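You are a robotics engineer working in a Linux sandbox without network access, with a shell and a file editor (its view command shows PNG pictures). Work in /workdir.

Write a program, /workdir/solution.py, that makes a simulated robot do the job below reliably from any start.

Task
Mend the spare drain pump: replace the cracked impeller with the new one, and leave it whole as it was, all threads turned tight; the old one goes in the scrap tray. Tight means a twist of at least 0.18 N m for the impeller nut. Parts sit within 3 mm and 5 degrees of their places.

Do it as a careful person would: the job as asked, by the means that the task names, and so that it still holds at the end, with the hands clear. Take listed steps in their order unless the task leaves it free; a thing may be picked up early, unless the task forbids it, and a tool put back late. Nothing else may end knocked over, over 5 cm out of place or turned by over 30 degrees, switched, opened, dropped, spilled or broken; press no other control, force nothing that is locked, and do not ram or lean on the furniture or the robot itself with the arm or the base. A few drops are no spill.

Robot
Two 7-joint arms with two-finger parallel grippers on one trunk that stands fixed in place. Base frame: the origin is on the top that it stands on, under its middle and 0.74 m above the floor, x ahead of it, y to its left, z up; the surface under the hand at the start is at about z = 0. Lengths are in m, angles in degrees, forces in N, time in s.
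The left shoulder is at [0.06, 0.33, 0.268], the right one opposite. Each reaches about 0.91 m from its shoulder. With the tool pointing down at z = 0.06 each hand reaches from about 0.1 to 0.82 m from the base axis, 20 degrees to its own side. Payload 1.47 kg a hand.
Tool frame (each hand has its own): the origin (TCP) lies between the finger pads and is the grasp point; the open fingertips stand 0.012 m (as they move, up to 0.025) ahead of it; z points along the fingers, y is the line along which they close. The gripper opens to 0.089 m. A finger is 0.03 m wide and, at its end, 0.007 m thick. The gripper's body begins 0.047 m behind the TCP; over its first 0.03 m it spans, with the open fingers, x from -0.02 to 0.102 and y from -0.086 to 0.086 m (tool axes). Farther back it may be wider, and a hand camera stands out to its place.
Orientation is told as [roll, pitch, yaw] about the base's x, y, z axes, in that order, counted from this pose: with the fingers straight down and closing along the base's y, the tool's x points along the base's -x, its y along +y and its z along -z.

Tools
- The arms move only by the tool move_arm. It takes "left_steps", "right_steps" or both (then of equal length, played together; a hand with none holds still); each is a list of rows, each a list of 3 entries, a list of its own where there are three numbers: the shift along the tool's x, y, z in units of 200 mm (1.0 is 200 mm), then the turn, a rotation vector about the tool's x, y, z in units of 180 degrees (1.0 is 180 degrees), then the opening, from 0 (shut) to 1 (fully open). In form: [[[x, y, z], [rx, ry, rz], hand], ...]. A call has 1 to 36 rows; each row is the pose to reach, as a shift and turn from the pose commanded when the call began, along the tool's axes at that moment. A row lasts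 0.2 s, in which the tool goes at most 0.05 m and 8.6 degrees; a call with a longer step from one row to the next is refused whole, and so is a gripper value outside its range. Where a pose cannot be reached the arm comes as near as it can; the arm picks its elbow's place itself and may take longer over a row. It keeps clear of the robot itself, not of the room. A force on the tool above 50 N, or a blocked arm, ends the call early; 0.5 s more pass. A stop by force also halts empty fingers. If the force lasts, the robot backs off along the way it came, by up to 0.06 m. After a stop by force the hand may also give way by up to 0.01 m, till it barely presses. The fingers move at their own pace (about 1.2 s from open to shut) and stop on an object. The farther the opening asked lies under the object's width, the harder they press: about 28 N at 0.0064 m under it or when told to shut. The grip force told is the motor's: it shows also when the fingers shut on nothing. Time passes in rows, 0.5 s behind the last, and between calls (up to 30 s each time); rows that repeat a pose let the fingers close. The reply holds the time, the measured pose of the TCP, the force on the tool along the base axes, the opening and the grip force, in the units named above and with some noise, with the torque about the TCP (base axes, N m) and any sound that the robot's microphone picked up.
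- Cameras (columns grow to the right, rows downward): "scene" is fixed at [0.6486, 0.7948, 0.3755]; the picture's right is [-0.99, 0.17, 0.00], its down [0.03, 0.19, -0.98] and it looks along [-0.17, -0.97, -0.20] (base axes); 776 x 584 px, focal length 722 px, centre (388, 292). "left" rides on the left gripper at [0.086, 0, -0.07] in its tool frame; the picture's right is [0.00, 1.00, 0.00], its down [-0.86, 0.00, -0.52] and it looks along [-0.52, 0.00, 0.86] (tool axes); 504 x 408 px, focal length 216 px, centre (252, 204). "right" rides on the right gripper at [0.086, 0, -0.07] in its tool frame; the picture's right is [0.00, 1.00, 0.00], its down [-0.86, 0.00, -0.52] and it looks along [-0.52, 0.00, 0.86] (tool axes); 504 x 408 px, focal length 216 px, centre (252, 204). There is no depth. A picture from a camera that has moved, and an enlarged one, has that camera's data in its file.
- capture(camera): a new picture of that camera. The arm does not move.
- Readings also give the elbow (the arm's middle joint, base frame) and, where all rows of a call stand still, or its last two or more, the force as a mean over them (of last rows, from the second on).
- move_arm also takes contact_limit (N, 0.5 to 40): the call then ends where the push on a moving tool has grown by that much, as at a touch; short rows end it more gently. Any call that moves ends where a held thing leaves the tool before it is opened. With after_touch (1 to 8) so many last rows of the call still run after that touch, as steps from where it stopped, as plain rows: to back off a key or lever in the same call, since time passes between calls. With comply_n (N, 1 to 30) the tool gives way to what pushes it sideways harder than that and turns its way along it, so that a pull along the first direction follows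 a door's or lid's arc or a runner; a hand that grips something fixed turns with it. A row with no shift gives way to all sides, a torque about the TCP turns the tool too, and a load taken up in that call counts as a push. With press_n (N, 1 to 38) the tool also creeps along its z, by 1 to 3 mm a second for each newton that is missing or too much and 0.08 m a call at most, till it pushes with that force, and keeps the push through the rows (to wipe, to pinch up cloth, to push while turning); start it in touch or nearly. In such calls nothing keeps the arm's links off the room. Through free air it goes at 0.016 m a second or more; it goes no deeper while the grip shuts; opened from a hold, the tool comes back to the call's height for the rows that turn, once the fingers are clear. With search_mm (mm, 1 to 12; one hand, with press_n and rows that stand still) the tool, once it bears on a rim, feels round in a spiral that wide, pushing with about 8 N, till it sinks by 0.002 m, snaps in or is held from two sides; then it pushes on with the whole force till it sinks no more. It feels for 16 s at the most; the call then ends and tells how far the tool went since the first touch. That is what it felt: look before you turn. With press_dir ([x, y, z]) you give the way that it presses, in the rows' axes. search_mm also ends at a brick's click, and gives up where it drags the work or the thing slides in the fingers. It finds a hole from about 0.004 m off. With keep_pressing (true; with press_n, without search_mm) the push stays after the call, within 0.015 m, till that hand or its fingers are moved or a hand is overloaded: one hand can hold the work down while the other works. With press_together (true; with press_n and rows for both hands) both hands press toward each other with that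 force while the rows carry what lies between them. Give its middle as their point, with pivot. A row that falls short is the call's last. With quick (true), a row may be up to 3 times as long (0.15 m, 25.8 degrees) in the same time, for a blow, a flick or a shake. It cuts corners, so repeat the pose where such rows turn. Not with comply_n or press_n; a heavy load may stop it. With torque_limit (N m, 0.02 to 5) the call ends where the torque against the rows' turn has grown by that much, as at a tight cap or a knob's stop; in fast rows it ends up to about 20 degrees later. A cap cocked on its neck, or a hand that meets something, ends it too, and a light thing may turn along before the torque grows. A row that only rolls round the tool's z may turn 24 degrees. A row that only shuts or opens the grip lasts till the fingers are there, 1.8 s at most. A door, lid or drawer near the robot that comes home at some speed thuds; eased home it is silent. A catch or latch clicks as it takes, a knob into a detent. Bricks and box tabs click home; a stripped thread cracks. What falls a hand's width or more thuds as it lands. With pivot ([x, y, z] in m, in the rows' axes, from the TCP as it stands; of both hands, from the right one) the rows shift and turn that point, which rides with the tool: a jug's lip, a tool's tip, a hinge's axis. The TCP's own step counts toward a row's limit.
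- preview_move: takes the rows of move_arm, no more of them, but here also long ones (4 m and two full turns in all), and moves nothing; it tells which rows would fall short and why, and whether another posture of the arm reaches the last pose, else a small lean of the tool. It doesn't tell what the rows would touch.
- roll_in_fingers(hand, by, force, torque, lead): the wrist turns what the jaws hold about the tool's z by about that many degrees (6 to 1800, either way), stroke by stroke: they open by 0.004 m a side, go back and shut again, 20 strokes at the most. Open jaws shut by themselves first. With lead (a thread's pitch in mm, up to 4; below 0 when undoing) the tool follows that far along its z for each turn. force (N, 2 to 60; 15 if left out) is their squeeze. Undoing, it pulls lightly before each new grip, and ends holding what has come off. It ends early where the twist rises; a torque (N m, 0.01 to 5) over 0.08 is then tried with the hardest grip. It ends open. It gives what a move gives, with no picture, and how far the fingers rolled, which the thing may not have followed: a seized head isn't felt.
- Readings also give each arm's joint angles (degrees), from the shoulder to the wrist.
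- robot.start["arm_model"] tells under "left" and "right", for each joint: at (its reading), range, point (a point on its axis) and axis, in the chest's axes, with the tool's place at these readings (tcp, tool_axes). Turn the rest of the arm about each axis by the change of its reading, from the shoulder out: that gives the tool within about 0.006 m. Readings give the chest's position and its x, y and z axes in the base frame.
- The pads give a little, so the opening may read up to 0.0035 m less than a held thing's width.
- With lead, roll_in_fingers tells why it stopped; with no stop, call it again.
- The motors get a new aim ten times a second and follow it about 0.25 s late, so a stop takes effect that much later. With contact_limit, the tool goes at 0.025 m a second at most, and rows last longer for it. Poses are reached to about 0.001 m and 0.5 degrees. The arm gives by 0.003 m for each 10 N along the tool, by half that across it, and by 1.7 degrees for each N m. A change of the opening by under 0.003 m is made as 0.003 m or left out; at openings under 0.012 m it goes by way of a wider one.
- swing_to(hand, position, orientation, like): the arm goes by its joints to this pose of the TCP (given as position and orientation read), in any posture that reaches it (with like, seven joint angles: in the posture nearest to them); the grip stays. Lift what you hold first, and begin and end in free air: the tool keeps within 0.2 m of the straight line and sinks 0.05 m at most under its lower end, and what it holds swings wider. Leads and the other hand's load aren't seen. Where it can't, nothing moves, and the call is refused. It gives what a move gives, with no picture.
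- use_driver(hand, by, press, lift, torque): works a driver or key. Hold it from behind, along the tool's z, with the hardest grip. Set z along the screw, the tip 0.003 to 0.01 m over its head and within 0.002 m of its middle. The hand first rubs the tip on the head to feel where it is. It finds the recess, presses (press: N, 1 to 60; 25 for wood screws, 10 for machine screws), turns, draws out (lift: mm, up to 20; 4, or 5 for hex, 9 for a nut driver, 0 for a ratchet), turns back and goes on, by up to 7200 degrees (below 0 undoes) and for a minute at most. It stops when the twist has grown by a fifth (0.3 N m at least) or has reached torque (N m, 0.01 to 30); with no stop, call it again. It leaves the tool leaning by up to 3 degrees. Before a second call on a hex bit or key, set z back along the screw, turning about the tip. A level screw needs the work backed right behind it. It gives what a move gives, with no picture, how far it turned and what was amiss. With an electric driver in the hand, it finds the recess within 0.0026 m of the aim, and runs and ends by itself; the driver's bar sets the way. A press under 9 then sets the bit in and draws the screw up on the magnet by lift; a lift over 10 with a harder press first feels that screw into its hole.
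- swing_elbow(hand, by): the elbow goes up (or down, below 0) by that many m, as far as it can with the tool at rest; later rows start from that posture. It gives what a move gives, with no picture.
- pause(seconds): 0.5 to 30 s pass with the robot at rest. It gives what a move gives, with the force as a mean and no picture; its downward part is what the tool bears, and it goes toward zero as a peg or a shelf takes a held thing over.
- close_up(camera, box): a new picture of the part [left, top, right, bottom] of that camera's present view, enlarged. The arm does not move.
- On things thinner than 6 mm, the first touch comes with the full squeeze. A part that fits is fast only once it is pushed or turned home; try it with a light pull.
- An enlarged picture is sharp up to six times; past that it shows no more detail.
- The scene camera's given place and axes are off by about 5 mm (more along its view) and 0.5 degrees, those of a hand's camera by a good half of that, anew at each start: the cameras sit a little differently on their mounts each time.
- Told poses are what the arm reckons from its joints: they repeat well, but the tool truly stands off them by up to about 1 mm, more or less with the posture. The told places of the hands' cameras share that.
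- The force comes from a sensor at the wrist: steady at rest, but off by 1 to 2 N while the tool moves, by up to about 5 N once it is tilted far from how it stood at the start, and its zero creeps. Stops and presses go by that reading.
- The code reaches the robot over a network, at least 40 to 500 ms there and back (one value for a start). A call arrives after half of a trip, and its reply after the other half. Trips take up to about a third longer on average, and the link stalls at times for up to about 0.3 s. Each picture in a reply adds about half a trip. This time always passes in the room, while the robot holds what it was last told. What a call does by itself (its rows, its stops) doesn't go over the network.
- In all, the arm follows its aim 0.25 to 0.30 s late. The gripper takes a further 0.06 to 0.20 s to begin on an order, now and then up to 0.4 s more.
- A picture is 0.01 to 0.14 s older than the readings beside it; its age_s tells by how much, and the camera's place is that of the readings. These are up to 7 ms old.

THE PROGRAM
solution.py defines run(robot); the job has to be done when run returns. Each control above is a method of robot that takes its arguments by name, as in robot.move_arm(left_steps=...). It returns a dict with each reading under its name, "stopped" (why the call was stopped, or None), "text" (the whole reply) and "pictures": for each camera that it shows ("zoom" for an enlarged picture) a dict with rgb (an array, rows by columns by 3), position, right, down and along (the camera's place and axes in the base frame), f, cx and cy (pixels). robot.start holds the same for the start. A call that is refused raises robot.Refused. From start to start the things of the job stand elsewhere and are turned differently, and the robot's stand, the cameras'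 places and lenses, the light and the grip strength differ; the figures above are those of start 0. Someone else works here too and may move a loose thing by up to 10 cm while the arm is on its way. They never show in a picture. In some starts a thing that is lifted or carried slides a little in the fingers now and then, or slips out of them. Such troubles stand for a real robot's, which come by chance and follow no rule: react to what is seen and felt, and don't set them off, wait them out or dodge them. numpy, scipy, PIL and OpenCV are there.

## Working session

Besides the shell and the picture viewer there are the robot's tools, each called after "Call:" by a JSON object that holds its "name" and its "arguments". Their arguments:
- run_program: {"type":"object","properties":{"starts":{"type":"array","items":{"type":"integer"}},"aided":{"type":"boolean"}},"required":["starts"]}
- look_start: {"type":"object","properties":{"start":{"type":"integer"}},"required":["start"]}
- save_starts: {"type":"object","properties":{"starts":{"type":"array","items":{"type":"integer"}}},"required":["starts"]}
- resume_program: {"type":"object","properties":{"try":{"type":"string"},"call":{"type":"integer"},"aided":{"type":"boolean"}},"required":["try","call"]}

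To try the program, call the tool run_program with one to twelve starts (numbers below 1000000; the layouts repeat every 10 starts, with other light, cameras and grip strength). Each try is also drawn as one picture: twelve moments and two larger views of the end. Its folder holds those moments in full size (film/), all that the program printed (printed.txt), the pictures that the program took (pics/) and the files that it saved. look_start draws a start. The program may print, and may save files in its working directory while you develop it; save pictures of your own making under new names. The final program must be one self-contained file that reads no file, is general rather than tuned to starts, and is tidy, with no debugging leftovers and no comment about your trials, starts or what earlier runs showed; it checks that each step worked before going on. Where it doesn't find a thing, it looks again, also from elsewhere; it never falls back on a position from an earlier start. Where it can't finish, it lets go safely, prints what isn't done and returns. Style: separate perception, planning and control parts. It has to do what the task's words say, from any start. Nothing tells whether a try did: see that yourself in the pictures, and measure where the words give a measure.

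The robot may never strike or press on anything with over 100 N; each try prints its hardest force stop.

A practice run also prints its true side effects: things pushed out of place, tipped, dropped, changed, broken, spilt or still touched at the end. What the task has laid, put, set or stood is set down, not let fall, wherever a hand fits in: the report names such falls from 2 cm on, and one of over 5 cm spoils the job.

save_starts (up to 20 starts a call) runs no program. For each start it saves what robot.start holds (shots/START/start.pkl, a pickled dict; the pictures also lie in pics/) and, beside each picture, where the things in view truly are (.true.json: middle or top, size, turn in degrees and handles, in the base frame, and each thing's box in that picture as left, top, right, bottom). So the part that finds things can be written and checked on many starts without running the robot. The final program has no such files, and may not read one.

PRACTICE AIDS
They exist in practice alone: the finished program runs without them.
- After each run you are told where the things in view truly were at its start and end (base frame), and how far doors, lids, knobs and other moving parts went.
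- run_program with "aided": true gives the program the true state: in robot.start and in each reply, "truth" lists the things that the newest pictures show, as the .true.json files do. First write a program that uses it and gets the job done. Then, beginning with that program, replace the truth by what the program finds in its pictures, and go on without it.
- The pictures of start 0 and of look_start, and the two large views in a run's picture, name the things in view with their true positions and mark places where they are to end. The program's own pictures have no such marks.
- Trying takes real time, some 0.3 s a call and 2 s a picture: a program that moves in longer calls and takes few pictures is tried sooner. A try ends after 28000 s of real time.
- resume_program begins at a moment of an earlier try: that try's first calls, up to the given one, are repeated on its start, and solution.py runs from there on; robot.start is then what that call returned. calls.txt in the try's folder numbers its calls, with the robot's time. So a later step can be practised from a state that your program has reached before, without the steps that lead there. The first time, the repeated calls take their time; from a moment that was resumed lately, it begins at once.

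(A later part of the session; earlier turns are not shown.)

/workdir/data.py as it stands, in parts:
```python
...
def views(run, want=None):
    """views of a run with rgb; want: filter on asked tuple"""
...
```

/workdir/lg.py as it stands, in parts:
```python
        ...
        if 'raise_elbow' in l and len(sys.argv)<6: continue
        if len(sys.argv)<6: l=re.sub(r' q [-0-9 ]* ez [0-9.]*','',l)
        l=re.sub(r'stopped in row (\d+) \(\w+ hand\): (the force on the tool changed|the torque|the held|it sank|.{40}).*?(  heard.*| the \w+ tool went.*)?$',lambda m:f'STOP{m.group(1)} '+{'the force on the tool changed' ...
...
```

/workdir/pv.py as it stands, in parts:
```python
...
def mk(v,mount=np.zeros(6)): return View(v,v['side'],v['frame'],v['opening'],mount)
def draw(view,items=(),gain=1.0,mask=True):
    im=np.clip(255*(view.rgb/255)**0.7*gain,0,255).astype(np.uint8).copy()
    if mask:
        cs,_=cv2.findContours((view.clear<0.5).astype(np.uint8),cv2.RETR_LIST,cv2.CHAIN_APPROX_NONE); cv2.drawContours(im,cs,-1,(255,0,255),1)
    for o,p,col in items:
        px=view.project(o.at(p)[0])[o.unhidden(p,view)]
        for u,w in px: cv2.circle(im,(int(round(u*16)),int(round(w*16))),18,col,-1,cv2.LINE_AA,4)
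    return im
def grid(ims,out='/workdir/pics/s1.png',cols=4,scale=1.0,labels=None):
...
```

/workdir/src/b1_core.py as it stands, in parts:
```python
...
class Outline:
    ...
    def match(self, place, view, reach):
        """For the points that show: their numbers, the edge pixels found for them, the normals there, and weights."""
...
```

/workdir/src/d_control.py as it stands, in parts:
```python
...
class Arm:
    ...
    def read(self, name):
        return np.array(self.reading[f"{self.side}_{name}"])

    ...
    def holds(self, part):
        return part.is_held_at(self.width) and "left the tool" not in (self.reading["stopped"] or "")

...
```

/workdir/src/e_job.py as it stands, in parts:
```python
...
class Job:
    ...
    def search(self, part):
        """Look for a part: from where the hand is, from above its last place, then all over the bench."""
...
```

```bash
cd /workdir && for s in 85 96 93; do echo == $s; grep -B6 -A5 "^Trouble" runs/037_start$s/log.txt | sed -e 's/ q [-0-9 ]* ez [0-9.]*//' -e 's/true None//' | cut -c1-210; done; echo == 98;  grep -B7 -A9 "^Trouble" runs/037_start98/log.txt | sed -e 's/ q [-0-9 ]* ez [0-9.]*//' -e 's/true None//' | cut -c1-230; awk '/ F / {for(i=1;i<=NF;i++) if($i=="F"){f=sqrt($(i+1)^2+$(i+2)^2+$(i+3)^2); if(f>25) print substr($0,1,300)}}' runs/037_start98/log.txt
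```

```text
== 85
138 232.3 l travel<approach<pick 6 p 0.0002 -0.1696 0.1014 o -0.1 0.1 43.2 F -0.3 0.0 0.2 Tz 0.0 w 0.0884 g 0.0 | 
      measure new impeller [-0.0002 -0.1693  0.     61.2946] 0.85 
140 234.5 l grip<pick<take 3 p -0.0 -0.1691 0.0643 o -0.1 0.1 43.3 F -0.3 -0.2 0.0 Tz -0.01 w 0.0484 g 0.0 | 
141 236.5 l grip<pick<take 7 contact=5 p -0.0005 -0.1691 0.041 o -0.1 0.2 43.3 F -0.3 -0.1 -0.4 Tz 0.0 w 0.0484 g 0.0 | 
142 238.1 l grip<pick<take 1 p -0.0006 -0.1698 0.041 o 0.1 -0.1 43.3 F -0.1 0.2 -0.1 Tz 0.0 w 0.0 g 22.7 | 
143 240.2 l grip<pick<take 3 p -0.0003 -0.1687 0.1008 o 0.1 -0.1 43.3 F -0.2 0.3 0.1 Tz 0.0 w 0.0476 g 0.1 | 
Trouble: the fingers missed the new impeller.
145 242.6 l travel<approach<pick 5 p -0.0003 -0.1691 0.1006 o 0.1 -0.2 42.8 F -0.1 0.3 -0.2 Tz 0.01 w 0.0888 g 0.1 | 
      measure new impeller [  0.0123  -0.1715   0.0254 -28.2258   1.0363   0.5253] 0.16 
      suspects new impeller [ 0.0597 -0.1006  0.0025 52.3775] [ 0.2353 -0.1218  0.0029 49.8213] [ 0.2164 -0.0336  0.0034  8.8208] 
      measure new impeller [ 0.0615 -0.099   0.     62.5138] 0.71 
150 249.6 l travel<approach<pick 9 p 0.062 -0.1112 0.1017 o 0.3 -12.0 89.9 F -0.3 -0.1 -0.1 Tz 0.0 w 0.0888 g 0.0 | 
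== 96
137 266.4 l travel<approach<pick 5 p 0.0129 -0.1793 0.1007 o -0.2 -0.3 164.7 F 0.1 0.2 0.1 Tz 0.0 w 0.0883 g 0.0 | 
      measure new impeller [ 0.013  -0.1792  0.     84.0125] 0.8 
139 269.7 l grip<pick<take 3 p 0.0131 -0.179 0.0653 o 0.0 0.2 164.7 F 0.3 0.6 0.1 Tz -0.01 w 0.0483 g 0.0 | 
140 271.7 l grip<pick<take 6 contact=5 p 0.013 -0.1791 0.0408 o 0.0 -0.2 164.7 F 0.0 0.2 0.2 Tz 0.0 w 0.0483 g 0.1 | 
141 273.6 l grip<pick<take 1 p 0.0129 -0.1788 0.0404 o 0.0 -0.2 164.7 F -0.2 -0.1 0.2 Tz -0.01 w 0.0 g 20.5 | 
142 275.8 l grip<pick<take 3 p 0.0138 -0.1788 0.1008 o 0.0 -0.2 164.7 F 0.1 0.3 -0.2 Tz -0.01 w 0.0483 g 0.0 | 
Trouble: the fingers missed the new impeller.
144 279.0 l travel<approach<pick 5 p 0.0129 -0.1794 0.1007 o 0.1 0.2 164.7 F 0.0 0.1 0.0 Tz -0.01 w 0.0883 g 0.0 | 
      measure new impeller [ 0.0262 -0.1669  0.0192 46.2601 -0.0421 -0.1707] 0.1 
      suspects new impeller [ 0.0408 -0.1137  0.0008 23.6529] [ 0.0576 -0.1194  0.0031  8.7201] [ 0.0489 -0.1319  0.0021 29.4705] 
      measure new impeller [ 0.0405 -0.1132  0.     83.4476] 0.81 
149 287.3 l travel<approach<pick 7 p 0.0466 -0.123 0.1015 o 0.0 -12.1 127.4 F 0.1 0.1 -0.2 Tz 0.02 w 0.0883 g 0.1 | 
== 93
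228 423.5 l travel<approach<pick 35 p 0.4952 0.2546 0.0923 o 0.0 -0.2 -169.5 F 0.4 0.0 0.6 Tz 0.0 w 0.0884 g 0.0 | 
      measure inlet plate [  0.495    0.2548   0.     343.5174] 0.86 
230 425.5 l grip<pick<take 3 p 0.4948 0.2549 0.0557 o 0.0 0.0 -169.6 F 0.2 -0.3 0.4 Tz -0.01 w 0.0663 g 0.1 | 
231 427.6 l grip<pick<take 6 contact=5 p 0.4949 0.2543 0.0368 o -0.1 0.0 -169.7 F 1.0 -0.3 1.8 Tz -0.03 w 0.0663 g 0.2 | stopped in row 6 (left hand): the force on the tool changed by as much as was asked; the 
232 428.4 l grip<pick<take 1 p 0.4952 0.2548 0.0395 o 0.0 0.0 -169.7 F 0.4 0.1 0.5 Tz 0.0 w 0.0663 g 0.0 | 
233 429.7 l grip<pick<take 3 p 0.4947 0.255 0.0998 o 0.1 0.2 -170.1 F 0.4 0.3 0.5 Tz -0.01 w 0.0663 g 0.0 | 
Trouble: the fingers missed the inlet plate.
235 432.7 l travel<approach<pick 6 p 0.495 0.2551 0.0921 o 0.1 0.1 -169.7 F 0.4 0.0 0.4 Tz -0.01 w 0.0884 g 0.1 | 
      measure inlet plate [  0.4904   0.2733   0.0237 343.517   -0.7701   0.1756] 0.18 
      suspects inlet plate [0.4828 0.3164 0.0011 0.0022] [ 0.1898  0.3065  0.0028 -0.0002] [ 0.2025  0.2124  0.0027 -0.0079] 
      measure inlet plate [  0.4822   0.3168   0.     342.8256] 0.87 
240 437.1 l travel<approach<pick 4 p 0.482 0.3164 0.0922 o 0.1 0.2 178.0 F 0.5 -0.1 0.2 Tz 0.0 w 0.0884 g 0.1 | 
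== 98
 62 85.2 l grip<pick<remove 3 p 0.1295 0.0287 0.1978 o -0.2 0.0 63.1 F -0.1 0.3 -0.4 Tz 0.0 w 0.0659 g 0.0 | 
 63 87.0 l grip<pick<remove 6 contact=5 p 0.1298 0.0294 0.174 o -0.2 0.1 63.1 F -0.2 0.1 0.2 Tz 0.0 w 0.0659 g 0.1 | 
 64 89.0 l grip<pick<remove 1 p 0.1298 0.0295 0.1741 o -0.2 0.1 63.1 F -0.2 0.1 0.0 Tz 0.01 w 0.0441 g 26.9 | 
 65 90.8 l lift<pick<remove 5 p 0.1298 0.0294 0.1893 o 0.2 -0.1 63.1 F -0.2 0.4 -0.1 Tz -0.01 w 0.0445 g 0.0 | stopped in row 5 (left hand): the force on the tool passed its limit at 50 N (the readings are from after the 
      hold [0.0001 0.     0.0459] 114.2 0.0 change [0.0001 0.     0.0137] -1.0 [np.float64(0.76)] 
 68 95.5 l travel<set_down<set_aside 14 p 0.2996 0.0159 0.1061 o -0.2 -0.4 127.4 F -0.4 0.3 -0.6 Tz 0.0 w 0.0 g 22.9 | 
 69 97.8 l check_grip<travel<set_down 2 p 0.2998 0.0159 0.1459 o 0.2 0.3 127.4 F 0.1 0.2 -0.4 Tz 0.0 w 0.0889 g 0.0 | 
Trouble: the inlet plate slipped from the fingers.
      suspects inlet plate [ 0.1845  0.3764  0.0026 -0.0025] [0.3599 0.1393 0.0031 0.0043] [ 0.1922  0.0776  0.0031 -0.0003] 
      measure upturned inlet plate [  0.1969   0.3489   0.     241.5165] 0.26 
      measure upturned inlet plate [  0.3434   0.1395   0.0285 241.518   -1.0492   0.1313] 0.4 
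      measure inlet plate [  0.2055   0.0833   0.0034 241.5119  -0.0211  -0.5706] 0.19 
 75 107.0 l travel<search<find 6 p 0.2995 0.0148 0.3002 o 0.2 0.2 127.3 F -0.3 0.0 0.1 Tz 0.0 w 0.0889 g 0.0 | 
      suspects inlet plate [0.1512 0.0265 0.1418 0.0012] [ 0.0323  0.5706  0.0026 -0.0044] [0.1723 0.0144 0.1549 0.0031] 
      measure inlet plate [  0.1284   0.0294   0.142  242.0614] 0.79 
 79 110.7 l travel<approach<pick 8 p 0.1278 0.0301 0.2339 o -0.2 -0.3 102.8 F -0.1 -0.3 -0.3 Tz 0.0 w 0.0889 g 0.0 | 
      measure inlet plate [  0.1293   0.0298   0.142  178.0656] 0.8 
--
=== fit_nut call 167 t 294.6
169 300.5 l travel<approach<pick 19 p 0.4807 0.1501 0.0869 o 0.0 -0.2 156.6 F 0.0 0.3 -0.3 Tz -0.02 w 0.0885 g 0.0 | 
      measure impeller nut [  0.4795   0.1496   0.     234.041 ] 0.95 
171 302.6 l grip<pick<take 3 p 0.4792 0.15 0.0513 o 0.0 0.0 156.6 F -0.2 0.4 -0.1 Tz -0.03 w 0.0484 g 0.0 | 
172 304.5 l grip<pick<take 6 contact=5 p 0.4791 0.1501 0.0274 o 0.0 0.0 156.5 F -0.3 0.3 -0.1 Tz -0.02 w 0.0484 g 0.2 | 
173 306.2 l grip<pick<take 1 p 0.4791 0.1501 0.0275 o 0.0 0.0 157.0 F -0.1 0.4 -0.1 Tz -0.02 w 0.0 g 20.4 | 
174 308.2 l grip<pick<take 3 p 0.479 0.15 0.0881 o 0.0 0.0 156.9 F 0.1 0.4 -0.2 Tz -0.02 w 0.0484 g 0.1 | 
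Trouble: the fingers missed the impeller nut.
176 311.4 l travel<approach<pick 5 p 0.4794 0.1499 0.0879 o 0.0 0.0 157.0 F 0.1 0.5 -0.5 Tz -0.02 w 0.0885 g 0.0 | 
      measure impeller nut [  0.4736   0.1308   0.0394 234.0409  22.6972  -4.5091] 0.43 
      suspects impeller nut [0.4   0.136 0.003 0.   ] [0.444 0.124 0.003 0.   ] [0.412 0.148 0.003 0.   ] 
      measure impeller nut [  0.4241   0.1276   0.     234.0453] 0.81 
181 318.3 l travel<approach<pick 4 p 0.4246 0.1276 0.0881 o 0.0 0.1 150.8 F -0.1 0.5 -0.3 Tz -0.03 w 0.0885 g 0.0 | 
      measure impeller nut [  0.4249   0.1281   0.     234.0452] 0.94 
183 324.0 l grip<pick<take 3 p 0.425 0.1283 0.0522 o 0.0 0.0 150.8 F -0.4 0.2 -0.1 Tz -0.02 w 0.0484 g 0.1 | 
184 325.9 l grip<pick<take 6 contact=5 p 0.4242 0.1285 0.0274 o 0.1 0.0 150.8 F 0.0 0.3 -0.1 Tz -0.02 w 0.0484 g 0.0 | 
185 327.3 l grip<pick<take 1 p 0.4242 0.1284 0.0276 o 0.1 0.0 150.8 F -0.1 0.2 0.1 Tz -0.02 w 0.0257 g 28.0 | 
251 474.4 l fit_strainer<_attempt<_run_code 7 press_n=30 p 0.13 0.0292 0.2017 o -0.1 0.4 104.8 F -0.5 10.0 28.0 Tz -0.01 w 0.0386 g 28.0 q 85 -31 -7 150 -4 61 6 ez 0.55 | 
252 476.5 l fit_strainer<_attempt<_run_code 7 press_n=38 p 0.13 0.0295 0.1997 o -0.2 0.4 104.7 F 0.5 12.6 35.8 Tz -0.05 w 0.0394 g 27.9 q 85 -31 -7 150 -4 60 6 ez 0.55 |  heard: snap
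```

```bash
cd /workdir && grep "^ 65 " runs/037_start98/log.txt | cut -c150-; sed -n 64,67p runs/037_start98/calls.txt | cut -c1-250; grep -h "passed its limit" runs/0[23]*/log.txt | cut -c1-120; python3 - <<'E'
from pv import *
V=[v for v in data.views('037_start98') if 60<=v['n']<=81 and v['asked']]
V=[v for v in V if v['n'] in (61,66,77,80)] or V[:4]
grid([draw(mk(v,v['mount']),mask=False) for v in V],cols=4,labels=[str(v['n']) for v in V],scale=.6)
print([v['n'] for v in V])
E
```

```text
d in row 5 (left hand): the force on the tool passed its limit at 50 N (the readings are from after the 
64 89.0 s move_arm
65 90.8 s move_arm
66 91.0 s close_up
67 92.0 s preview_move
137 221.7 l is_nut_held_down<undo_nut<take 12 p 0.1293 0.0802 0.1856 o 0.6 -0.2 143.0 F 2.7 1.7 -0.3 Tz 0.0 w 0.0252 g 2
201 374.0 l lift<pick<take 1 p 0.1288 0.0311 0.1796 o 0.0 -12.0 -57.1 F 0.0 0.4 -0.1 Tz -0.02 w 0.0054 g 28.1 q 92 -40 -
 65 90.8 l lift<pick<remove 5 p 0.1298 0.0294 0.1893 o 0.2 -0.1 63.1 F -0.2 0.4 -0.1 Tz -0.01 w 0.0445 g 0.0 q 69 -30 7 
[61, 66, 77, 80]
```

View /workdir/pics/s1.png

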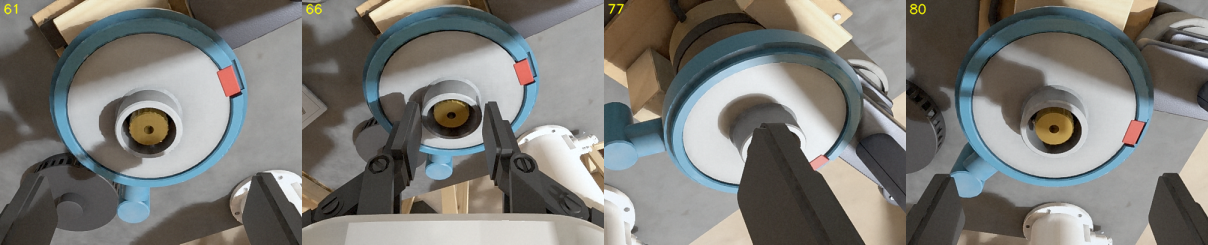

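```bash
cd /workdir && python3 - <<'E'
import glob,re,collections,numpy as np
G=[]
for f in sorted(glob.glob('runs/0[23]*/log.txt')):
    for l in open(f):
        m=re.search(r' w ([\d.]+) g ([\d.]+)',l)
        if m and re.match(r'\s*\d+ [\d.]+ [lr] (lift|lower|regrip|is_nut_held|feel_round|wiggle|travel<(bring|set_down|scrap)|tighten|run_down|start_nut|fit)',l) and float(m[1])>0.003 and float(m[1])<0.085:
            G.append(float(m[2]))
            if float(m[2])<18: print(f[5:16],re.sub(r' q [-0-9 ]* ez [0-9.]*','',l)[:210].strip())
print(len(G),np.percentile(G,[0,.1,1,50,100]))
E
```

```text
026_start60 35 61.6 r lift<take<_drop 5 p 0.4195 -0.1296 0.218 o 0.0 0.1 -150.7 F -0.1 0.4 -0.5 Tz -0.01 w 0.0063 g 1.8 | stopped in row 5 (right hand): the held thing left the tool; the commanded pose is now the measured
027_start53 87 121.5 l lift<take<_drop 1 p 0.1319 0.0818 0.214 o -0.4 0.3 66.0 F -0.1 0.0 -0.4 Tz -0.02 w 0.0436 g 0.1 |
028_start53 128 249.2 l lift<pick<scrap_impeller 1 p 0.1302 0.0806 0.2056 o 0.0 -0.1 105.7 F 0.0 -0.1 -0.7 Tz -0.01 w 0.0268 g 0.0 |
029_start53 311 623.7 l lift<pick<take 4 p 0.3299 0.3001 0.0749 o -0.1 -0.2 173.5 F 0.1 -0.2 -0.5 Tz -0.01 w 0.0387 g 0.2 |
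030_start57 38 54.4 l lift<pick<remove 5 p 0.1299 0.0802 0.2183 o -0.1 0.1 105.6 F 0.2 -0.3 0.2 Tz -0.02 w 0.0389 g 0.0 |  heard: pop
030_start58 138 235.8 l lift<pick<take 4 p 0.0797 -0.1996 0.0573 o -0.4 0.0 -67.7 F 0.6 0.2 -0.8 Tz -0.01 w 0.0269 g 13.5 |
032_start56 161 353.1 l lift<pick<take 1 p 0.2488 0.0307 0.07 o 0.0 -18.1 -179.9 F -0.1 0.2 0.4 Tz 0.0 w 0.0257 g 0.7 |
032_start58 116 207.1 l lift<pick<scrap_impeller 1 p 0.1299 0.03 0.2051 o 0.3 -0.1 103.1 F 0.3 0.5 -0.7 Tz 0.0 w 0.0265 g 0.3 |
034_start75 41 57.6 l travel<set_down<set_aside 23 p 0.2351 0.1373 0.2419 o 0.4 -0.2 153.3 F -0.4 -0.8 -0.2 Tz 0.0 w 0.0112 g 1.3 | stopped in row 9 (left hand): the held thing left the tool; the commanded pose is now the
034_start75 541 967.9 l lift<pick<take 1 p 0.0625 -0.094 0.0831 o 0.3 -11.9 110.0 F 0.1 -0.3 -0.5 Tz -0.02 w 0.0265 g 0.6 |
034_start75 570 1003.5 l lift<pick<take 4 p 0.0604 -0.0893 0.0594 o 0.1 -12.0 110.0 F 0.1 -0.4 -0.4 Tz -0.01 w 0.0208 g 0.8 |
034_start76 232 492.4 l lift<pick<take 4 p 0.3292 0.1648 0.0737 o 0.0 0.3 148.6 F -0.4 0.2 -0.4 Tz -0.02 w 0.0285 g 0.1 | stopped in row 4 (left hand): the held thing left the tool; the commanded pose is now the measured o
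037_start10 119 251.8 l lift<pick<scrap_impeller 1 p 0.1297 0.0801 0.2053 o 0.1 -0.1 106.0 F -0.3 0.1 -0.6 Tz 0.01 w 0.0269 g 4.4 |
037_start98 65 90.8 l lift<pick<remove 5 p 0.1298 0.0294 0.1893 o 0.2 -0.1 63.1 F -0.2 0.4 -0.1 Tz -0.01 w 0.0445 g 0.0 | stopped in row 5 (left hand): the force on the tool passed its limit at 50 N (the readings are from
4377 [ 0.      0.1376 25.3    27.8    29.    ]
```

```bash
cd /workdir && rm -rf keep/src_v3b && cp -r src keep/src_v3b
```

```text
(no output)
```

Call:
{"name": "run_program", "arguments": {"starts": [101,102,103,104,106,107,108,109,110,111,112,113]}}

```text
start 101: the program ran to its end; ended at 525 s after 266 calls; force stops 0; side effects: none; picture: runs/038_start101/film.png
truly, at the start (base frame, m): new impeller middle [0.05, -0.121, 0.012], turned -70.0 degrees; inlet plate middle [0.126, 0.08, 0.155], turned -90.0 degrees; pump strainer middle [0.13, 0.08, 0.168], turned -90.0 degrees; scrap tray inside top [0.23, -0.119, 0.004], turned -82.0 degrees; drain pump leaflet middle [0.452, -0.12, 0.133], turned -97.0 degrees
truly, at the end (base frame, m): new impeller middle [0.13, 0.08, 0.137], turned -89.0 degrees; inlet plate middle [0.126, 0.079, 0.155], turned -90.0 degrees; impeller nut middle [0.13, 0.08, 0.157], turned 18.0 degrees; pump strainer middle [0.13, 0.08, 0.168], turned -92.0 degrees; cracked impeller middle [0.228, -0.12, 0.016], turned -54.0 degrees; scrap tray inside top [0.23, -0.119, 0.004], turned -82.0 degrees; scrap tray middle [0.23, -0.119, 0.014], turned -82.0 degrees
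fit_nut 179 Trouble: the impeller nut slipped from the fingers.
withdraw 266 The pump is mended.

start 102: the program ran to its end; ended at 498 s after 251 calls; force stops 0; side effects: none; picture: runs/038_start102/film.png
truly, at the start (base frame, m): new impeller middle [0.001, -0.127, 0.012], turned -135.0 degrees; pump strainer middle [0.13, 0.08, 0.168], turned -90.0 degrees; scrap tray inside top [0.176, -0.158, 0.004], turned -114.0 degrees; drain pump leaflet middle [0.452, -0.015, 0.133], turned -86.0 degrees
truly, at the end (base frame, m): new impeller middle [0.13, 0.08, 0.137], turned 93.0 degrees; impeller nut middle [0.13, 0.08, 0.157], turned 35.0 degrees; pump strainer middle [0.13, 0.08, 0.168], turned -88.0 degrees; cracked impeller middle [0.175, -0.158, 0.016], turned -61.0 degrees; scrap tray inside top [0.176, -0.158, 0.004], turned -114.0 degrees
withdraw 251 The pump is mended.

start 103: the program ran to its end; ended at 485 s after 296 calls; force stops 0; side effects: none; picture: runs/038_start103/film.png
truly, at the start (base frame, m): new impeller middle [0.046, -0.228, 0.012], turned 91.0 degrees; pump strainer middle [0.13, 0.08, 0.168], turned -90.0 degrees; scrap tray inside top [0.201, -0.1, 0.004], turned -89.0 degrees; drain pump leaflet middle [0.438, -0.05, 0.133], turned -101.0 degrees; scrap tray middle [0.201, -0.1, 0.014], turned -89.0 degrees
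truly, at the end (base frame, m): inlet plate middle [0.126, 0.08, 0.155], turned -89.0 degrees; impeller nut middle [0.13, 0.08, 0.157], turned -2.0 degrees; pump strainer middle [0.13, 0.08, 0.168], turned -83.0 degrees; cracked impeller middle [0.202, -0.101, 0.016], turned -56.0 degrees; scrap tray inside top [0.201, -0.1, 0.004], turned -89.0 degrees; scrap tray middle [0.201, -0.1, 0.014], turned -89.0 degrees
scrap_impeller 118 Trouble: the cracked impeller slipped from the fingers.
fit_plate 239 Trouble: the inlet plate slipped from the fingers.
fit_strainer 272 Trouble: the strainer slipped from the fingers.
withdraw 296 The pump is mended.

start 104: the program ran to its end; ended at 433 s after 229 calls; force stops 0; side effects: none; picture: runs/038_start104/film.png
truly, at the start (base frame, m): new impeller middle [0.003, -0.203, 0.012], turned 77.0 degrees; pump strainer middle [0.13, 0.03, 0.168], turned -90.0 degrees; drain pump leaflet middle [0.433, -0.209, 0.133], turned -85.0 degrees
truly, at the end (base frame, m): new impeller middle [0.13, 0.031, 0.137], turned -90.0 degrees; pump strainer middle [0.13, 0.03, 0.168], turned -92.0 degrees; cracked impeller middle [0.205, -0.212, 0.016], turned -86.0 degrees; scrap tray inside top [0.205, -0.215, 0.004], turned -105.0 degrees
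withdraw 229 The pump is mended.

start 106: the program ran to its end; ended at 492 s after 229 calls; force stops 0; side effects: none; picture: runs/038_start106/film.png
truly, at the start (base frame, m): new impeller middle [0.012, -0.179, 0.012], turned 174.0 degrees; pump strainer middle [0.13, 0.08, 0.168], turned -90.0 degrees; scrap tray inside top [0.178, -0.15, 0.004], turned -123.0 degrees; drain pump leaflet middle [0.436, -0.176, 0.133], turned -99.0 degrees
truly, at the end (base frame, m): new impeller middle [0.13, 0.08, 0.137], turned 94.0 degrees; impeller nut middle [0.13, 0.08, 0.157], turned 34.0 degrees; pump strainer middle [0.13, 0.08, 0.168], turned -88.0 degrees; cracked impeller middle [0.174, -0.147, 0.016], turned -61.0 degrees; scrap tray inside top [0.178, -0.15, 0.004], turned -123.0 degrees
withdraw 229 The pump is mended.

start 107: the program ran to its end; ended at 527 s after 231 calls; force stops 0; side effects: none; picture: runs/038_start107/film.png
truly, at the start (base frame, m): new impeller middle [0.071, -0.195, 0.012], turned -12.0 degrees; inlet plate middle [0.126, 0.08, 0.155], turned -90.0 degrees; pump strainer middle [0.13, 0.08, 0.168], turned -90.0 degrees; scrap tray inside top [0.205, -0.183, 0.004], turned -87.0 degrees; drain pump leaflet middle [0.438, -0.146, 0.133], turned -80.0 degrees; scrap tray middle [0.205, -0.183, 0.014], turned -87.0 degrees
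truly, at the end (base frame, m): inlet plate middle [0.126, 0.079, 0.155], turned -90.0 degrees; impeller nut middle [0.13, 0.08, 0.157], turned 31.0 degrees; pump strainer middle [0.13, 0.08, 0.168], turned -90.0 degrees; cracked impeller middle [0.205, -0.184, 0.016], turned -59.0 degrees
withdraw 231 The pump is mended.

start 108: the program ran to its end; ended at 434 s after 232 calls; force stops 0; side effects: none; picture: runs/038_start108/film.png
truly, at the start (base frame, m): new impeller middle [0.08, -0.2, 0.012], turned -50.0 degrees; pump strainer middle [0.13, 0.03, 0.168], turned -90.0 degrees; scrap tray inside top [0.257, -0.187, 0.004], turned -121.0 degrees; drain pump leaflet middle [0.476, -0.176, 0.133], turned -93.0 degrees
truly, at the end (base frame, m): new impeller middle [0.13, 0.03, 0.137], turned -86.0 degrees; inlet plate middle [0.126, 0.029, 0.155], turned -90.0 degrees; pump strainer middle [0.13, 0.03, 0.168], turned -90.0 degrees; cracked impeller middle [0.257, -0.186, 0.016], turned -82.0 degrees; scrap tray inside top [0.257, -0.187, 0.004], turned -121.0 degrees
withdraw 232 The pump is mended.

start 109: the program ran to its end; ended at 472 s after 248 calls; force stops 0; side effects: none; picture: runs/038_start109/film.png
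truly, at the start (base frame, m): new impeller middle [0.002, -0.141, 0.012], turned 121.0 degrees; pump strainer middle [0.13, 0.08, 0.168], turned -90.0 degrees; scrap tray inside top [0.16, -0.189, 0.004], turned -97.0 degrees; drain pump leaflet middle [0.409, -0.08, 0.133], turned -98.0 degrees
truly, at the end (base frame, m): new impeller middle [0.13, 0.08, 0.137], turned -90.0 degrees; pump strainer middle [0.13, 0.08, 0.168], turned -92.0 degrees; cracked impeller middle [0.159, -0.188, 0.016], turned 25.0 degrees; scrap tray inside top [0.16, -0.189, 0.004], turned -97.0 degrees; drain pump leaflet middle [0.409, -0.08, 0.133], turned -98.0 degrees
withdraw 248 The pump is mended.

start 110: the program ran to its end; ended at 422 s after 231 calls; force stops 0; side effects: none; picture: runs/038_start110/film.png
truly, at the start (base frame, m): new impeller middle [0.531, 0.046, 0.012], turned -113.0 degrees; inlet plate middle [0.424, -0.13, 0.155], turned 90.0 degrees; pump strainer middle [0.42, -0.13, 0.168], turned 90.0 degrees; scrap tray inside top [0.374, 0.104, 0.004], turned 99.0 degrees; drain pump leaflet middle [0.177, 0.009, 0.133], turned 90.0 degrees; scrap tray middle [0.374, 0.104, 0.014], turned 99.0 degrees
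truly, at the end (base frame, m): new impeller middle [0.42, -0.13, 0.137], turned -89.0 degrees; inlet plate middle [0.425, -0.13, 0.155], turned 90.0 degrees; pump strainer middle [0.42, -0.13, 0.168], turned 88.0 degrees; cracked impeller middle [0.375, 0.104, 0.016], turned 114.0 degrees; scrap tray inside top [0.374, 0.104, 0.004], turned 99.0 degrees; drain pump leaflet middle [0.177, 0.009, 0.133], turned 90.0 degrees; small green t-shirt middle [0.374, 0.634, 0.002], its own corners (two of the hem, then the upper outer ends) [[0.624, 0.497, 0.002], [0.583, 0.828, 0.002], [0.229, 0.871, 0.003], [0.291, 0.37, 0.003]], the middle of its top edge [0.173, 0.61, 0.002], 100% lying open
fit_nut 152 Trouble: the fingers missed the impeller nut.
withdraw 231 The pump is mended.

start 111: the program ran to its end; ended at 476 s after 245 calls; force stops 0; side effects: none; picture: runs/038_start111/film.png
truly, at the start (base frame, m): new impeller middle [0.05, -0.121, 0.012], turned -70.0 degrees; pump strainer middle [0.13, 0.08, 0.168], turned -90.0 degrees; scrap tray inside top [0.23, -0.119, 0.004], turned -82.0 degrees; drain pump leaflet middle [0.452, -0.12, 0.133], turned -97.0 degrees
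truly, at the end (base frame, m): new impeller middle [0.13, 0.08, 0.137], turned -88.0 degrees; impeller nut middle [0.13, 0.08, 0.157], turned 33.0 degrees; pump strainer middle [0.13, 0.08, 0.168], turned -90.0 degrees; cracked impeller middle [0.229, -0.119, 0.016], turned -54.0 degrees; scrap tray inside top [0.23, -0.119, 0.004], turned -82.0 degrees; scrap tray middle [0.23, -0.119, 0.014], turned -82.0 degrees
withdraw 245 The pump is mended.

start 112: the program ran to its end; ended at 488 s after 263 calls; force stops 0; side effects: none; picture: runs/038_start112/film.png
truly, at the start (base frame, m): new impeller middle [0.001, -0.127, 0.012], turned -135.0 degrees; pump strainer middle [0.13, 0.08, 0.168], turned -90.0 degrees; scrap tray inside top [0.175, -0.158, 0.004], turned -114.0 degrees; drain pump leaflet middle [0.452, -0.016, 0.133], turned -86.0 degrees; scrap tray middle [0.175, -0.158, 0.014], turned -114.0 degrees
truly, at the end (base frame, m): inlet plate middle [0.126, 0.08, 0.155], turned -89.0 degrees; pump strainer middle [0.13, 0.08, 0.168], turned -93.0 degrees; cracked impeller middle [0.174, -0.157, 0.016], turned -62.0 degrees; scrap tray inside top [0.175, -0.158, 0.004], turned -114.0 degrees
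fit_plate 219 Trouble: the inlet plate slipped from the fingers.
withdraw 263 The pump is mended.

start 113: the program ran to its end; ended at 546 s after 290 calls; force stops 0; side effects: none; picture: runs/038_start113/film.png
truly, at the start (base frame, m): new impeller middle [0.046, -0.228, 0.012], turned 91.0 degrees; inlet plate middle [0.126, 0.08, 0.155], turned -90.0 degrees; pump strainer middle [0.13, 0.08, 0.168], turned -90.0 degrees; scrap tray inside top [0.201, -0.1, 0.004], turned -89.0 degrees; drain pump leaflet middle [0.438, -0.05, 0.133], turned -101.0 degrees
truly, at the end (base frame, m): inlet plate middle [0.125, 0.081, 0.155], turned -90.0 degrees; pump strainer middle [0.13, 0.08, 0.168], turned -92.0 degrees; cracked impeller middle [0.199, -0.102, 0.016], turned -57.0 degrees; scrap tray inside top [0.201, -0.1, 0.004], turned -89.0 degrees; scrap tray middle [0.201, -0.1, 0.014], turned -89.0 degrees
withdraw 290 The pump is mended.
```

```bash
cd /workdir && cat > margins.py <<'E'
import glob,re,sys
for f in sorted(sum([glob.glob(f'runs/{p}*/log.txt') for p in sys.argv[1:]],[])):
    L=open(f).read().split('\n'); step=''; tz=[]; imp=[]; old=[]; holds=[]; pump=None; snap=False; last=None; w=0
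    for l in L:
        if l.startswith('==='): step=l.split()[1]
        if 'sight [' in l: pump=float(l.split('[')[1].split(']')[0].split()[3])
        if 'tighten_nut' in l: tz.append(float(re.search(r'Tz (\S+)',l)[1]))
        if step=='fit_impeller' and 'measure new' in l: imp.append(float(l.split('[')[1].split(']')[0].split()[3]))
        if step=='scrap_impeller' and 'measure cr' in l: old.append(float(l.split('[')[1].split(']')[0].split()[3]))
        if step=='fit_impeller' and 'hold [' in l: holds.append(l.split('change')[1].split(']')[1].split()[0] if 'change' in l else '?')
        if step=='fit_impeller' and ('wiggle' in l or 'feel_round' in l): w+=1
        if 'heard' in l and 'snap' in l: snap=True
    wr=lambda a:round((a-pump+90)%180-90,1)
    print(f[5:17],'pump',round(pump,1),'old',wr(old[0]) if old else None,'new',wr(imp[-1]) if imp else None,'holdchg',holds,'wig',w,'Tz',tz[-4:],'snap',snap)
E
python3 margins.py 036 037 038
```

```text
036_start81/ pump 180.4 old 60.0 new 1.2 holdchg ['-0.7', '2.3', '0.1', '-0.6'] wig 0 Tz [0.25, 0.31] snap True
036_start82/ pump 179.9 old -0.1 new -0.3 holdchg ['-1.3', '1.3', '0.8', '-0.3', '-0.4'] wig 1 Tz [0.26, 0.32] snap True
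036_start83/ pump 180.6 old 59.7 new -0.1 holdchg ['-0.6', '-0.4', '0.1', '-0.2'] wig 0 Tz [0.05, 0.16, 0.28, 0.34] snap True
036_start84/ pump 180.3 old -0.1 new 0.1 holdchg ['-0.3', '-0.1'] wig 0 Tz [0.29, 0.38] snap True
036_start85/ pump 179.9 old -60.0 new 61.4 holdchg ['-0.2'] wig 0 Tz [] snap False
036_start86/ pump 180.3 old -60.0 new -0.2 holdchg ['-0.5', '0.1'] wig 0 Tz [0.36] snap True
036_start87/ pump 179.8 old -60.1 new 3.3 holdchg ['-0.5', '-0.5', '0.1'] wig 1 Tz [0.32] snap True
036_start88/ pump 179.7 old 0.2 new 0.7 holdchg ['-0.4', '0.2'] wig 0 Tz [0.29] snap True
036_start89/ pump 180.0 old -59.8 new -0.1 holdchg ['-1.7', '0.5', '-0.5', '-0.4'] wig 0 Tz [0.26, 0.28, 0.37] snap True
036_start90/ pump 359.4 old 0.1 new 0.2 holdchg ['-0.5', '0.0'] wig 0 Tz [0.27, 0.38] snap True
037_start100 pump 360.1 old -0.6 new -0.5 holdchg ['-0.3', '0.1'] wig 0 Tz [0.18, 0.28] snap True
037_start105 pump 179.9 old -60.0 new 2.5 holdchg ['-0.4', '-0.5', '0.5', '0.5'] wig 3 Tz [0.27, 0.37] snap True
037_start85/ pump 179.9 old 60.0 new -0.7 holdchg ['-0.5', '-1.0', '-0.1', '-0.3'] wig 0 Tz [0.22, 0.37] snap True
037_start91/ pump 180.1 old 59.9 new 0.3 holdchg ['0.2', '-1.1', '0.1', '-0.2'] wig 0 Tz [0.28] snap True
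037_start92/ pump 179.8 old -60.0 new 3.8 holdchg ['3.2', '-4.1', '-0.8', '0.3', '0.5', '0.1'] wig 3 Tz [0.39] snap True
037_start93/ pump 180.1 old -0.2 new -60.8 holdchg ['-1.2', '-0.4', '0.2', '-0.1', '0.2'] wig 1 Tz [0.3] snap True
037_start94/ pump 180.3 old 0.0 new -0.8 holdchg ['-0.8', '0.1'] wig 0 Tz [0.28, 0.4] snap True
037_start95/ pump 179.8 old -60.1 new -0.3 holdchg ['-0.1', '4.9'] wig 0 Tz [0.33] snap True
037_start96/ pump 179.9 old 0.2 new 4.1 holdchg ['-1.2', '-0.3', '-0.4', '2.9', '-0.3', '-0.1'] wig 3 Tz [0.31] snap True
037_start97/ pump 180.1 old -60.0 new 1.7 holdchg ['-0.2', '-0.2', '0.1', '-0.6'] wig 3 Tz [0.25, 0.37] snap True
037_start98/ pump 180.3 old 0.2 new 0.2 holdchg ['-0.5', '-2.9'] wig 0 Tz [0.28] snap True
037_start99/ pump 179.8 old -59.9 new -0.2 holdchg ['-1.5', '1.3', '0.5', '-0.9'] wig 0 Tz [0.01, 0.02, 0.31] snap True
038_start101 pump 180.2 old 60.0 new 0.6 holdchg ['-0.5', '4.7', '0.0', '-0.1'] wig 0 Tz [0.11, 0.15, 0.26, 0.32] snap True
038_start102 pump 180.2 old -60.1 new 3.1 holdchg ['-1.2', '0.3', '-0.0', '-0.5', '0.1', '0.1'] wig 3 Tz [0.3] snap True
038_start103 pump 180.1 old -0.1 new -0.4 holdchg ['-1.0', '0.3', '-0.5', '0.4'] wig 0 Tz [0.25, 0.3] snap True
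038_start104 pump 179.9 old 0.1 new -59.8 holdchg ['-0.3', '0.1'] wig 0 Tz [0.3] snap True
038_start106 pump 180.1 old 60.0 new 4.2 holdchg ['-0.6', '-8.9', '0.3'] wig 1 Tz [0.31] snap True
038_start107 pump 180.0 old -59.8 new -0.4 holdchg ['0.1', '-0.0'] wig 0 Tz [0.31] snap True
038_start108 pump 180.3 old 0.4 new 4.2 holdchg ['-0.6', '-0.0', '0.5', '0.1'] wig 3 Tz [0.0, 0.01, 0.31] snap True
038_start109 pump 180.0 old 60.1 new -0.5 holdchg ['-1.1', '0.6', '0.4', '-0.6'] wig 0 Tz [0.25, 0.3] snap True
038_start110 pump 360.3 old -0.3 new 0.4 holdchg ['-0.2', '-0.1'] wig 0 Tz [0.38] snap True
038_start111 pump 179.8 old -60.1 new 1.9 holdchg ['2.2', '-2.8', '0.5', '0.3', '-0.1'] wig 1 Tz [0.36] snap True
038_start112 pump 179.8 old 59.9 new 3.6 holdchg ['3.7', '-4.3', '0.7', '-1.1', '0.1'] wig 1 Tz [0.23, 0.38] snap True
038_start113 pump 179.7 old -59.8 new -1.5 holdchg ['-1.3', '-0.4', '0.2', '-0.2', '0.4'] wig 1 Tz [0.41] snap True
```

```bash
cd /workdir && for r in 038_start108 038_start112 037_start97; do echo $r; sed -n '/=== fit_impeller/,/=== fit_nut/p' runs/$r/log.txt | tac | sed '/bring<fit</q' | tac | sed -e 's/ q [-0-9 ]* ez [0-9.]*//' -e 's/true None//' -e 's/<[a-z_<]*//' | cut -c1-190; done
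```

```text
038_start108
142 249.2 l bring 1 p 0.1298 0.0301 0.2074 o 0.2 -0.1 -167.3 F -0.1 0.0 -0.4 Tz 0.0 w 0.0272 g 27.7 | 
143 253.2 l lower 31 contact=4 p 0.1306 0.0289 0.1865 o 0.1 -0.1 -167.3 F -0.2 0.5 -0.2 Tz -0.01 w 0.0272 g 27.8 | stopped in row 17 (left hand): the force on the tool changed by as much as 
      hold [-0.0001  0.      0.0411] -192.2 0.0 change [0.0001 0.     0.    ] 0.5 [np.float64(0.72)] 
145 255.7 l wiggle 22 press_n=6 torque_=0.15 p 0.1304 0.0297 0.1767 o -0.1 0.0 -163.1 F -0.1 0.2 0.6 Tz -0.08 w 0.0272 g 28.4 | stopped in row 9 (left hand): the torque grew by the amount as
146 256.9 l lower 10 contact=4 p 0.1304 0.0297 0.1766 o -0.1 0.0 -163.1 F -0.1 -0.1 0.4 Tz -0.06 w 0.0272 g 27.6 | stopped in row 3 (left hand): the force on the tool changed by as much as w
      hold [-0.      0.      0.0411] -192.6 0.0 change [0.0001 0.     0.0001] 0.1 [np.float64(0.75)] 
148 260.3 l feel_round 2 press_n=8 search_=4 p 0.1302 0.0304 0.1661 o -0.3 0.3 -163.1 F 0.2 -0.5 0.6 Tz -0.01 w 0.0272 g 27.8 | stopped in row 2 (left hand): it sank and bears again, or is h
149 261.1 l feel_round 1 p 0.1303 0.0306 0.1662 o 0.2 0.1 -163.2 F -0.3 -0.2 0.4 Tz -0.03 w 0.0272 g 27.7 | 
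150 262.4 l lower 3 contact=4 p 0.1303 0.0306 0.1662 o 0.3 0.0 -163.2 F -0.3 -0.3 0.4 Tz -0.03 w 0.0272 g 27.9 | stopped in row 3 (left hand): the force on the tool changed by as much as was
151 263.8 l fit 4 press_n=8 p 0.1304 0.03 0.1661 o -0.3 0.0 -163.1 F -1.2 3.1 8.2 Tz 0.0 w 0.0272 g 28.3 | 
152 264.7 l relax 1 p 0.1303 0.0304 0.1662 o 0.3 0.0 -163.2 F 1.1 -1.3 2.3 Tz -0.05 w 0.0272 g 27.8 | 
153 266.6 l release 3 p 0.1302 0.0316 0.2247 o 0.4 0.0 -163.2 F -0.2 0.0 0.0 Tz 0.0 w 0.0477 g 0.1 | 
      measure new impeller [  0.1303   0.0301   0.125  184.4981] 0.81 
=== fit_nut call 154 t 266.6
038_start112
163 281.1 l bring 1 p 0.131 0.0796 0.207 o 0.1 0.0 27.3 F 0.4 0.0 -0.2 Tz 0.0 w 0.0267 g 28.1 | 
164 286.3 l lower 31 contact=4 p 0.1303 0.0804 0.1766 o 0.1 0.0 27.8 F -0.2 -0.2 -0.2 Tz 0.0 w 0.0267 g 27.9 | stopped in row 23 (left hand): the force on the tool changed by as much as was 
      hold [0.0003 0.     0.0399] -207.7 0.0 change [ 0.0001  0.     -0.0002] 0.1 [np.float64(0.73)] 
166 289.0 l wiggle 22 press_n=6 torque_=0.15 p 0.13 0.0802 0.1661 o 0.1 0.1 31.9 F 0.6 -0.3 0.9 Tz -0.04 w 0.0267 g 28.3 | stopped in row 9 (left hand): the torque grew by the amount asked; 
167 290.2 l lower 4 contact=4 p 0.13 0.0802 0.1659 o 0.1 0.2 31.9 F 0.4 -0.3 0.9 Tz -0.02 w 0.0267 g 28.2 | stopped in row 3 (left hand): the force on the tool changed by as much as was aske
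168 291.7 l fit 4 press_n=8 p 0.13 0.0802 0.1658 o 0.1 0.2 31.9 F -4.0 2.3 7.7 Tz 0.0 w 0.0267 g 28.2 | 
169 292.6 l relax 1 p 0.1299 0.0801 0.1659 o -0.1 -0.1 31.3 F 1.6 -2.5 2.4 Tz 0.0 w 0.0267 g 27.9 | 
170 294.3 l release 3 p 0.1294 0.0813 0.2244 o -0.2 -0.1 31.3 F 0.6 -0.3 0.5 Tz 0.0 w 0.0484 g 0.1 | 
      measure new impeller [  0.1302   0.0806   0.125  183.3644] 0.84 
=== fit_nut call 171 t 294.3
037_start97
147 263.5 l bring 1 p 0.129 0.079 0.2061 o -0.1 0.2 174.0 F 0.9 0.4 -1.1 Tz 0.0 w 0.0267 g 27.5 | 
148 267.5 l lower 31 contact=4 p 0.1299 0.0796 0.1853 o 0.2 -0.1 174.0 F 2.0 0.9 -0.6 Tz -0.01 w 0.0267 g 27.5 | stopped in row 16 (left hand): the force on the tool changed by as much as wa
      hold [0.0001 0.     0.0398] -173.6 0.0 change [0.0002 0.     0.0011] 0.1 [np.float64(0.71)] 
150 270.1 l wiggle 22 press_n=6 torque_=0.15 p 0.1303 0.0797 0.176 o 0.1 0.0 178.1 F 1.9 1.0 -0.7 Tz -0.01 w 0.0267 g 27.7 | stopped in row 8 (left hand): the torque grew by the amount asked
151 271.3 l lower 11 contact=4 p 0.1302 0.0797 0.1749 o 0.1 0.0 177.6 F 1.7 0.6 -0.9 Tz 0.0 w 0.0267 g 27.6 | stopped in row 3 (left hand): the force on the tool changed by as much as was as
      hold [0.0001 0.     0.04  ] -174.3 0.0 change [0.0002 0.     0.0013] -0.6 [np.float64(0.73)] 
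153 277.1 l feel_round 2 press_n=8 search_=4 p 0.1306 0.08 0.166 o 0.4 -0.2 176.8 F 0.7 0.3 -0.6 Tz 0.0 w 0.0265 g 27.9 | stopped in row 2 (left hand): it sank and bears again, or is held fr
154 278.0 l feel_round 1 p 0.1304 0.08 0.166 o 0.0 0.2 176.8 F 0.7 0.4 -0.4 Tz -0.01 w 0.0265 g 27.6 | 
155 279.4 l lower 5 contact=4 p 0.1304 0.0798 0.166 o 0.0 0.2 176.8 F 0.8 0.7 -0.3 Tz -0.01 w 0.0265 g 28.0 | stopped in row 3 (left hand): the force on the tool changed by as much as was as
156 280.9 l fit 4 press_n=8 p 0.1305 0.0797 0.1659 o 0.1 0.1 176.8 F -0.1 4.8 6.7 Tz -0.01 w 0.0265 g 27.9 | 
157 281.8 l relax 1 p 0.1304 0.0797 0.1659 o 0.1 0.2 176.8 F 0.6 2.1 2.3 Tz -0.01 w 0.0265 g 27.3 | 
158 283.6 l release 3 p 0.1306 0.0798 0.2254 o -0.2 -0.2 176.8 F 0.9 0.4 -0.8 Tz -0.01 w 0.048 g 0.1 | 
      measure new impeller [  0.1299   0.0796   0.125  181.8403] 0.8 
=== fit_nut call 159 t 283.6
```

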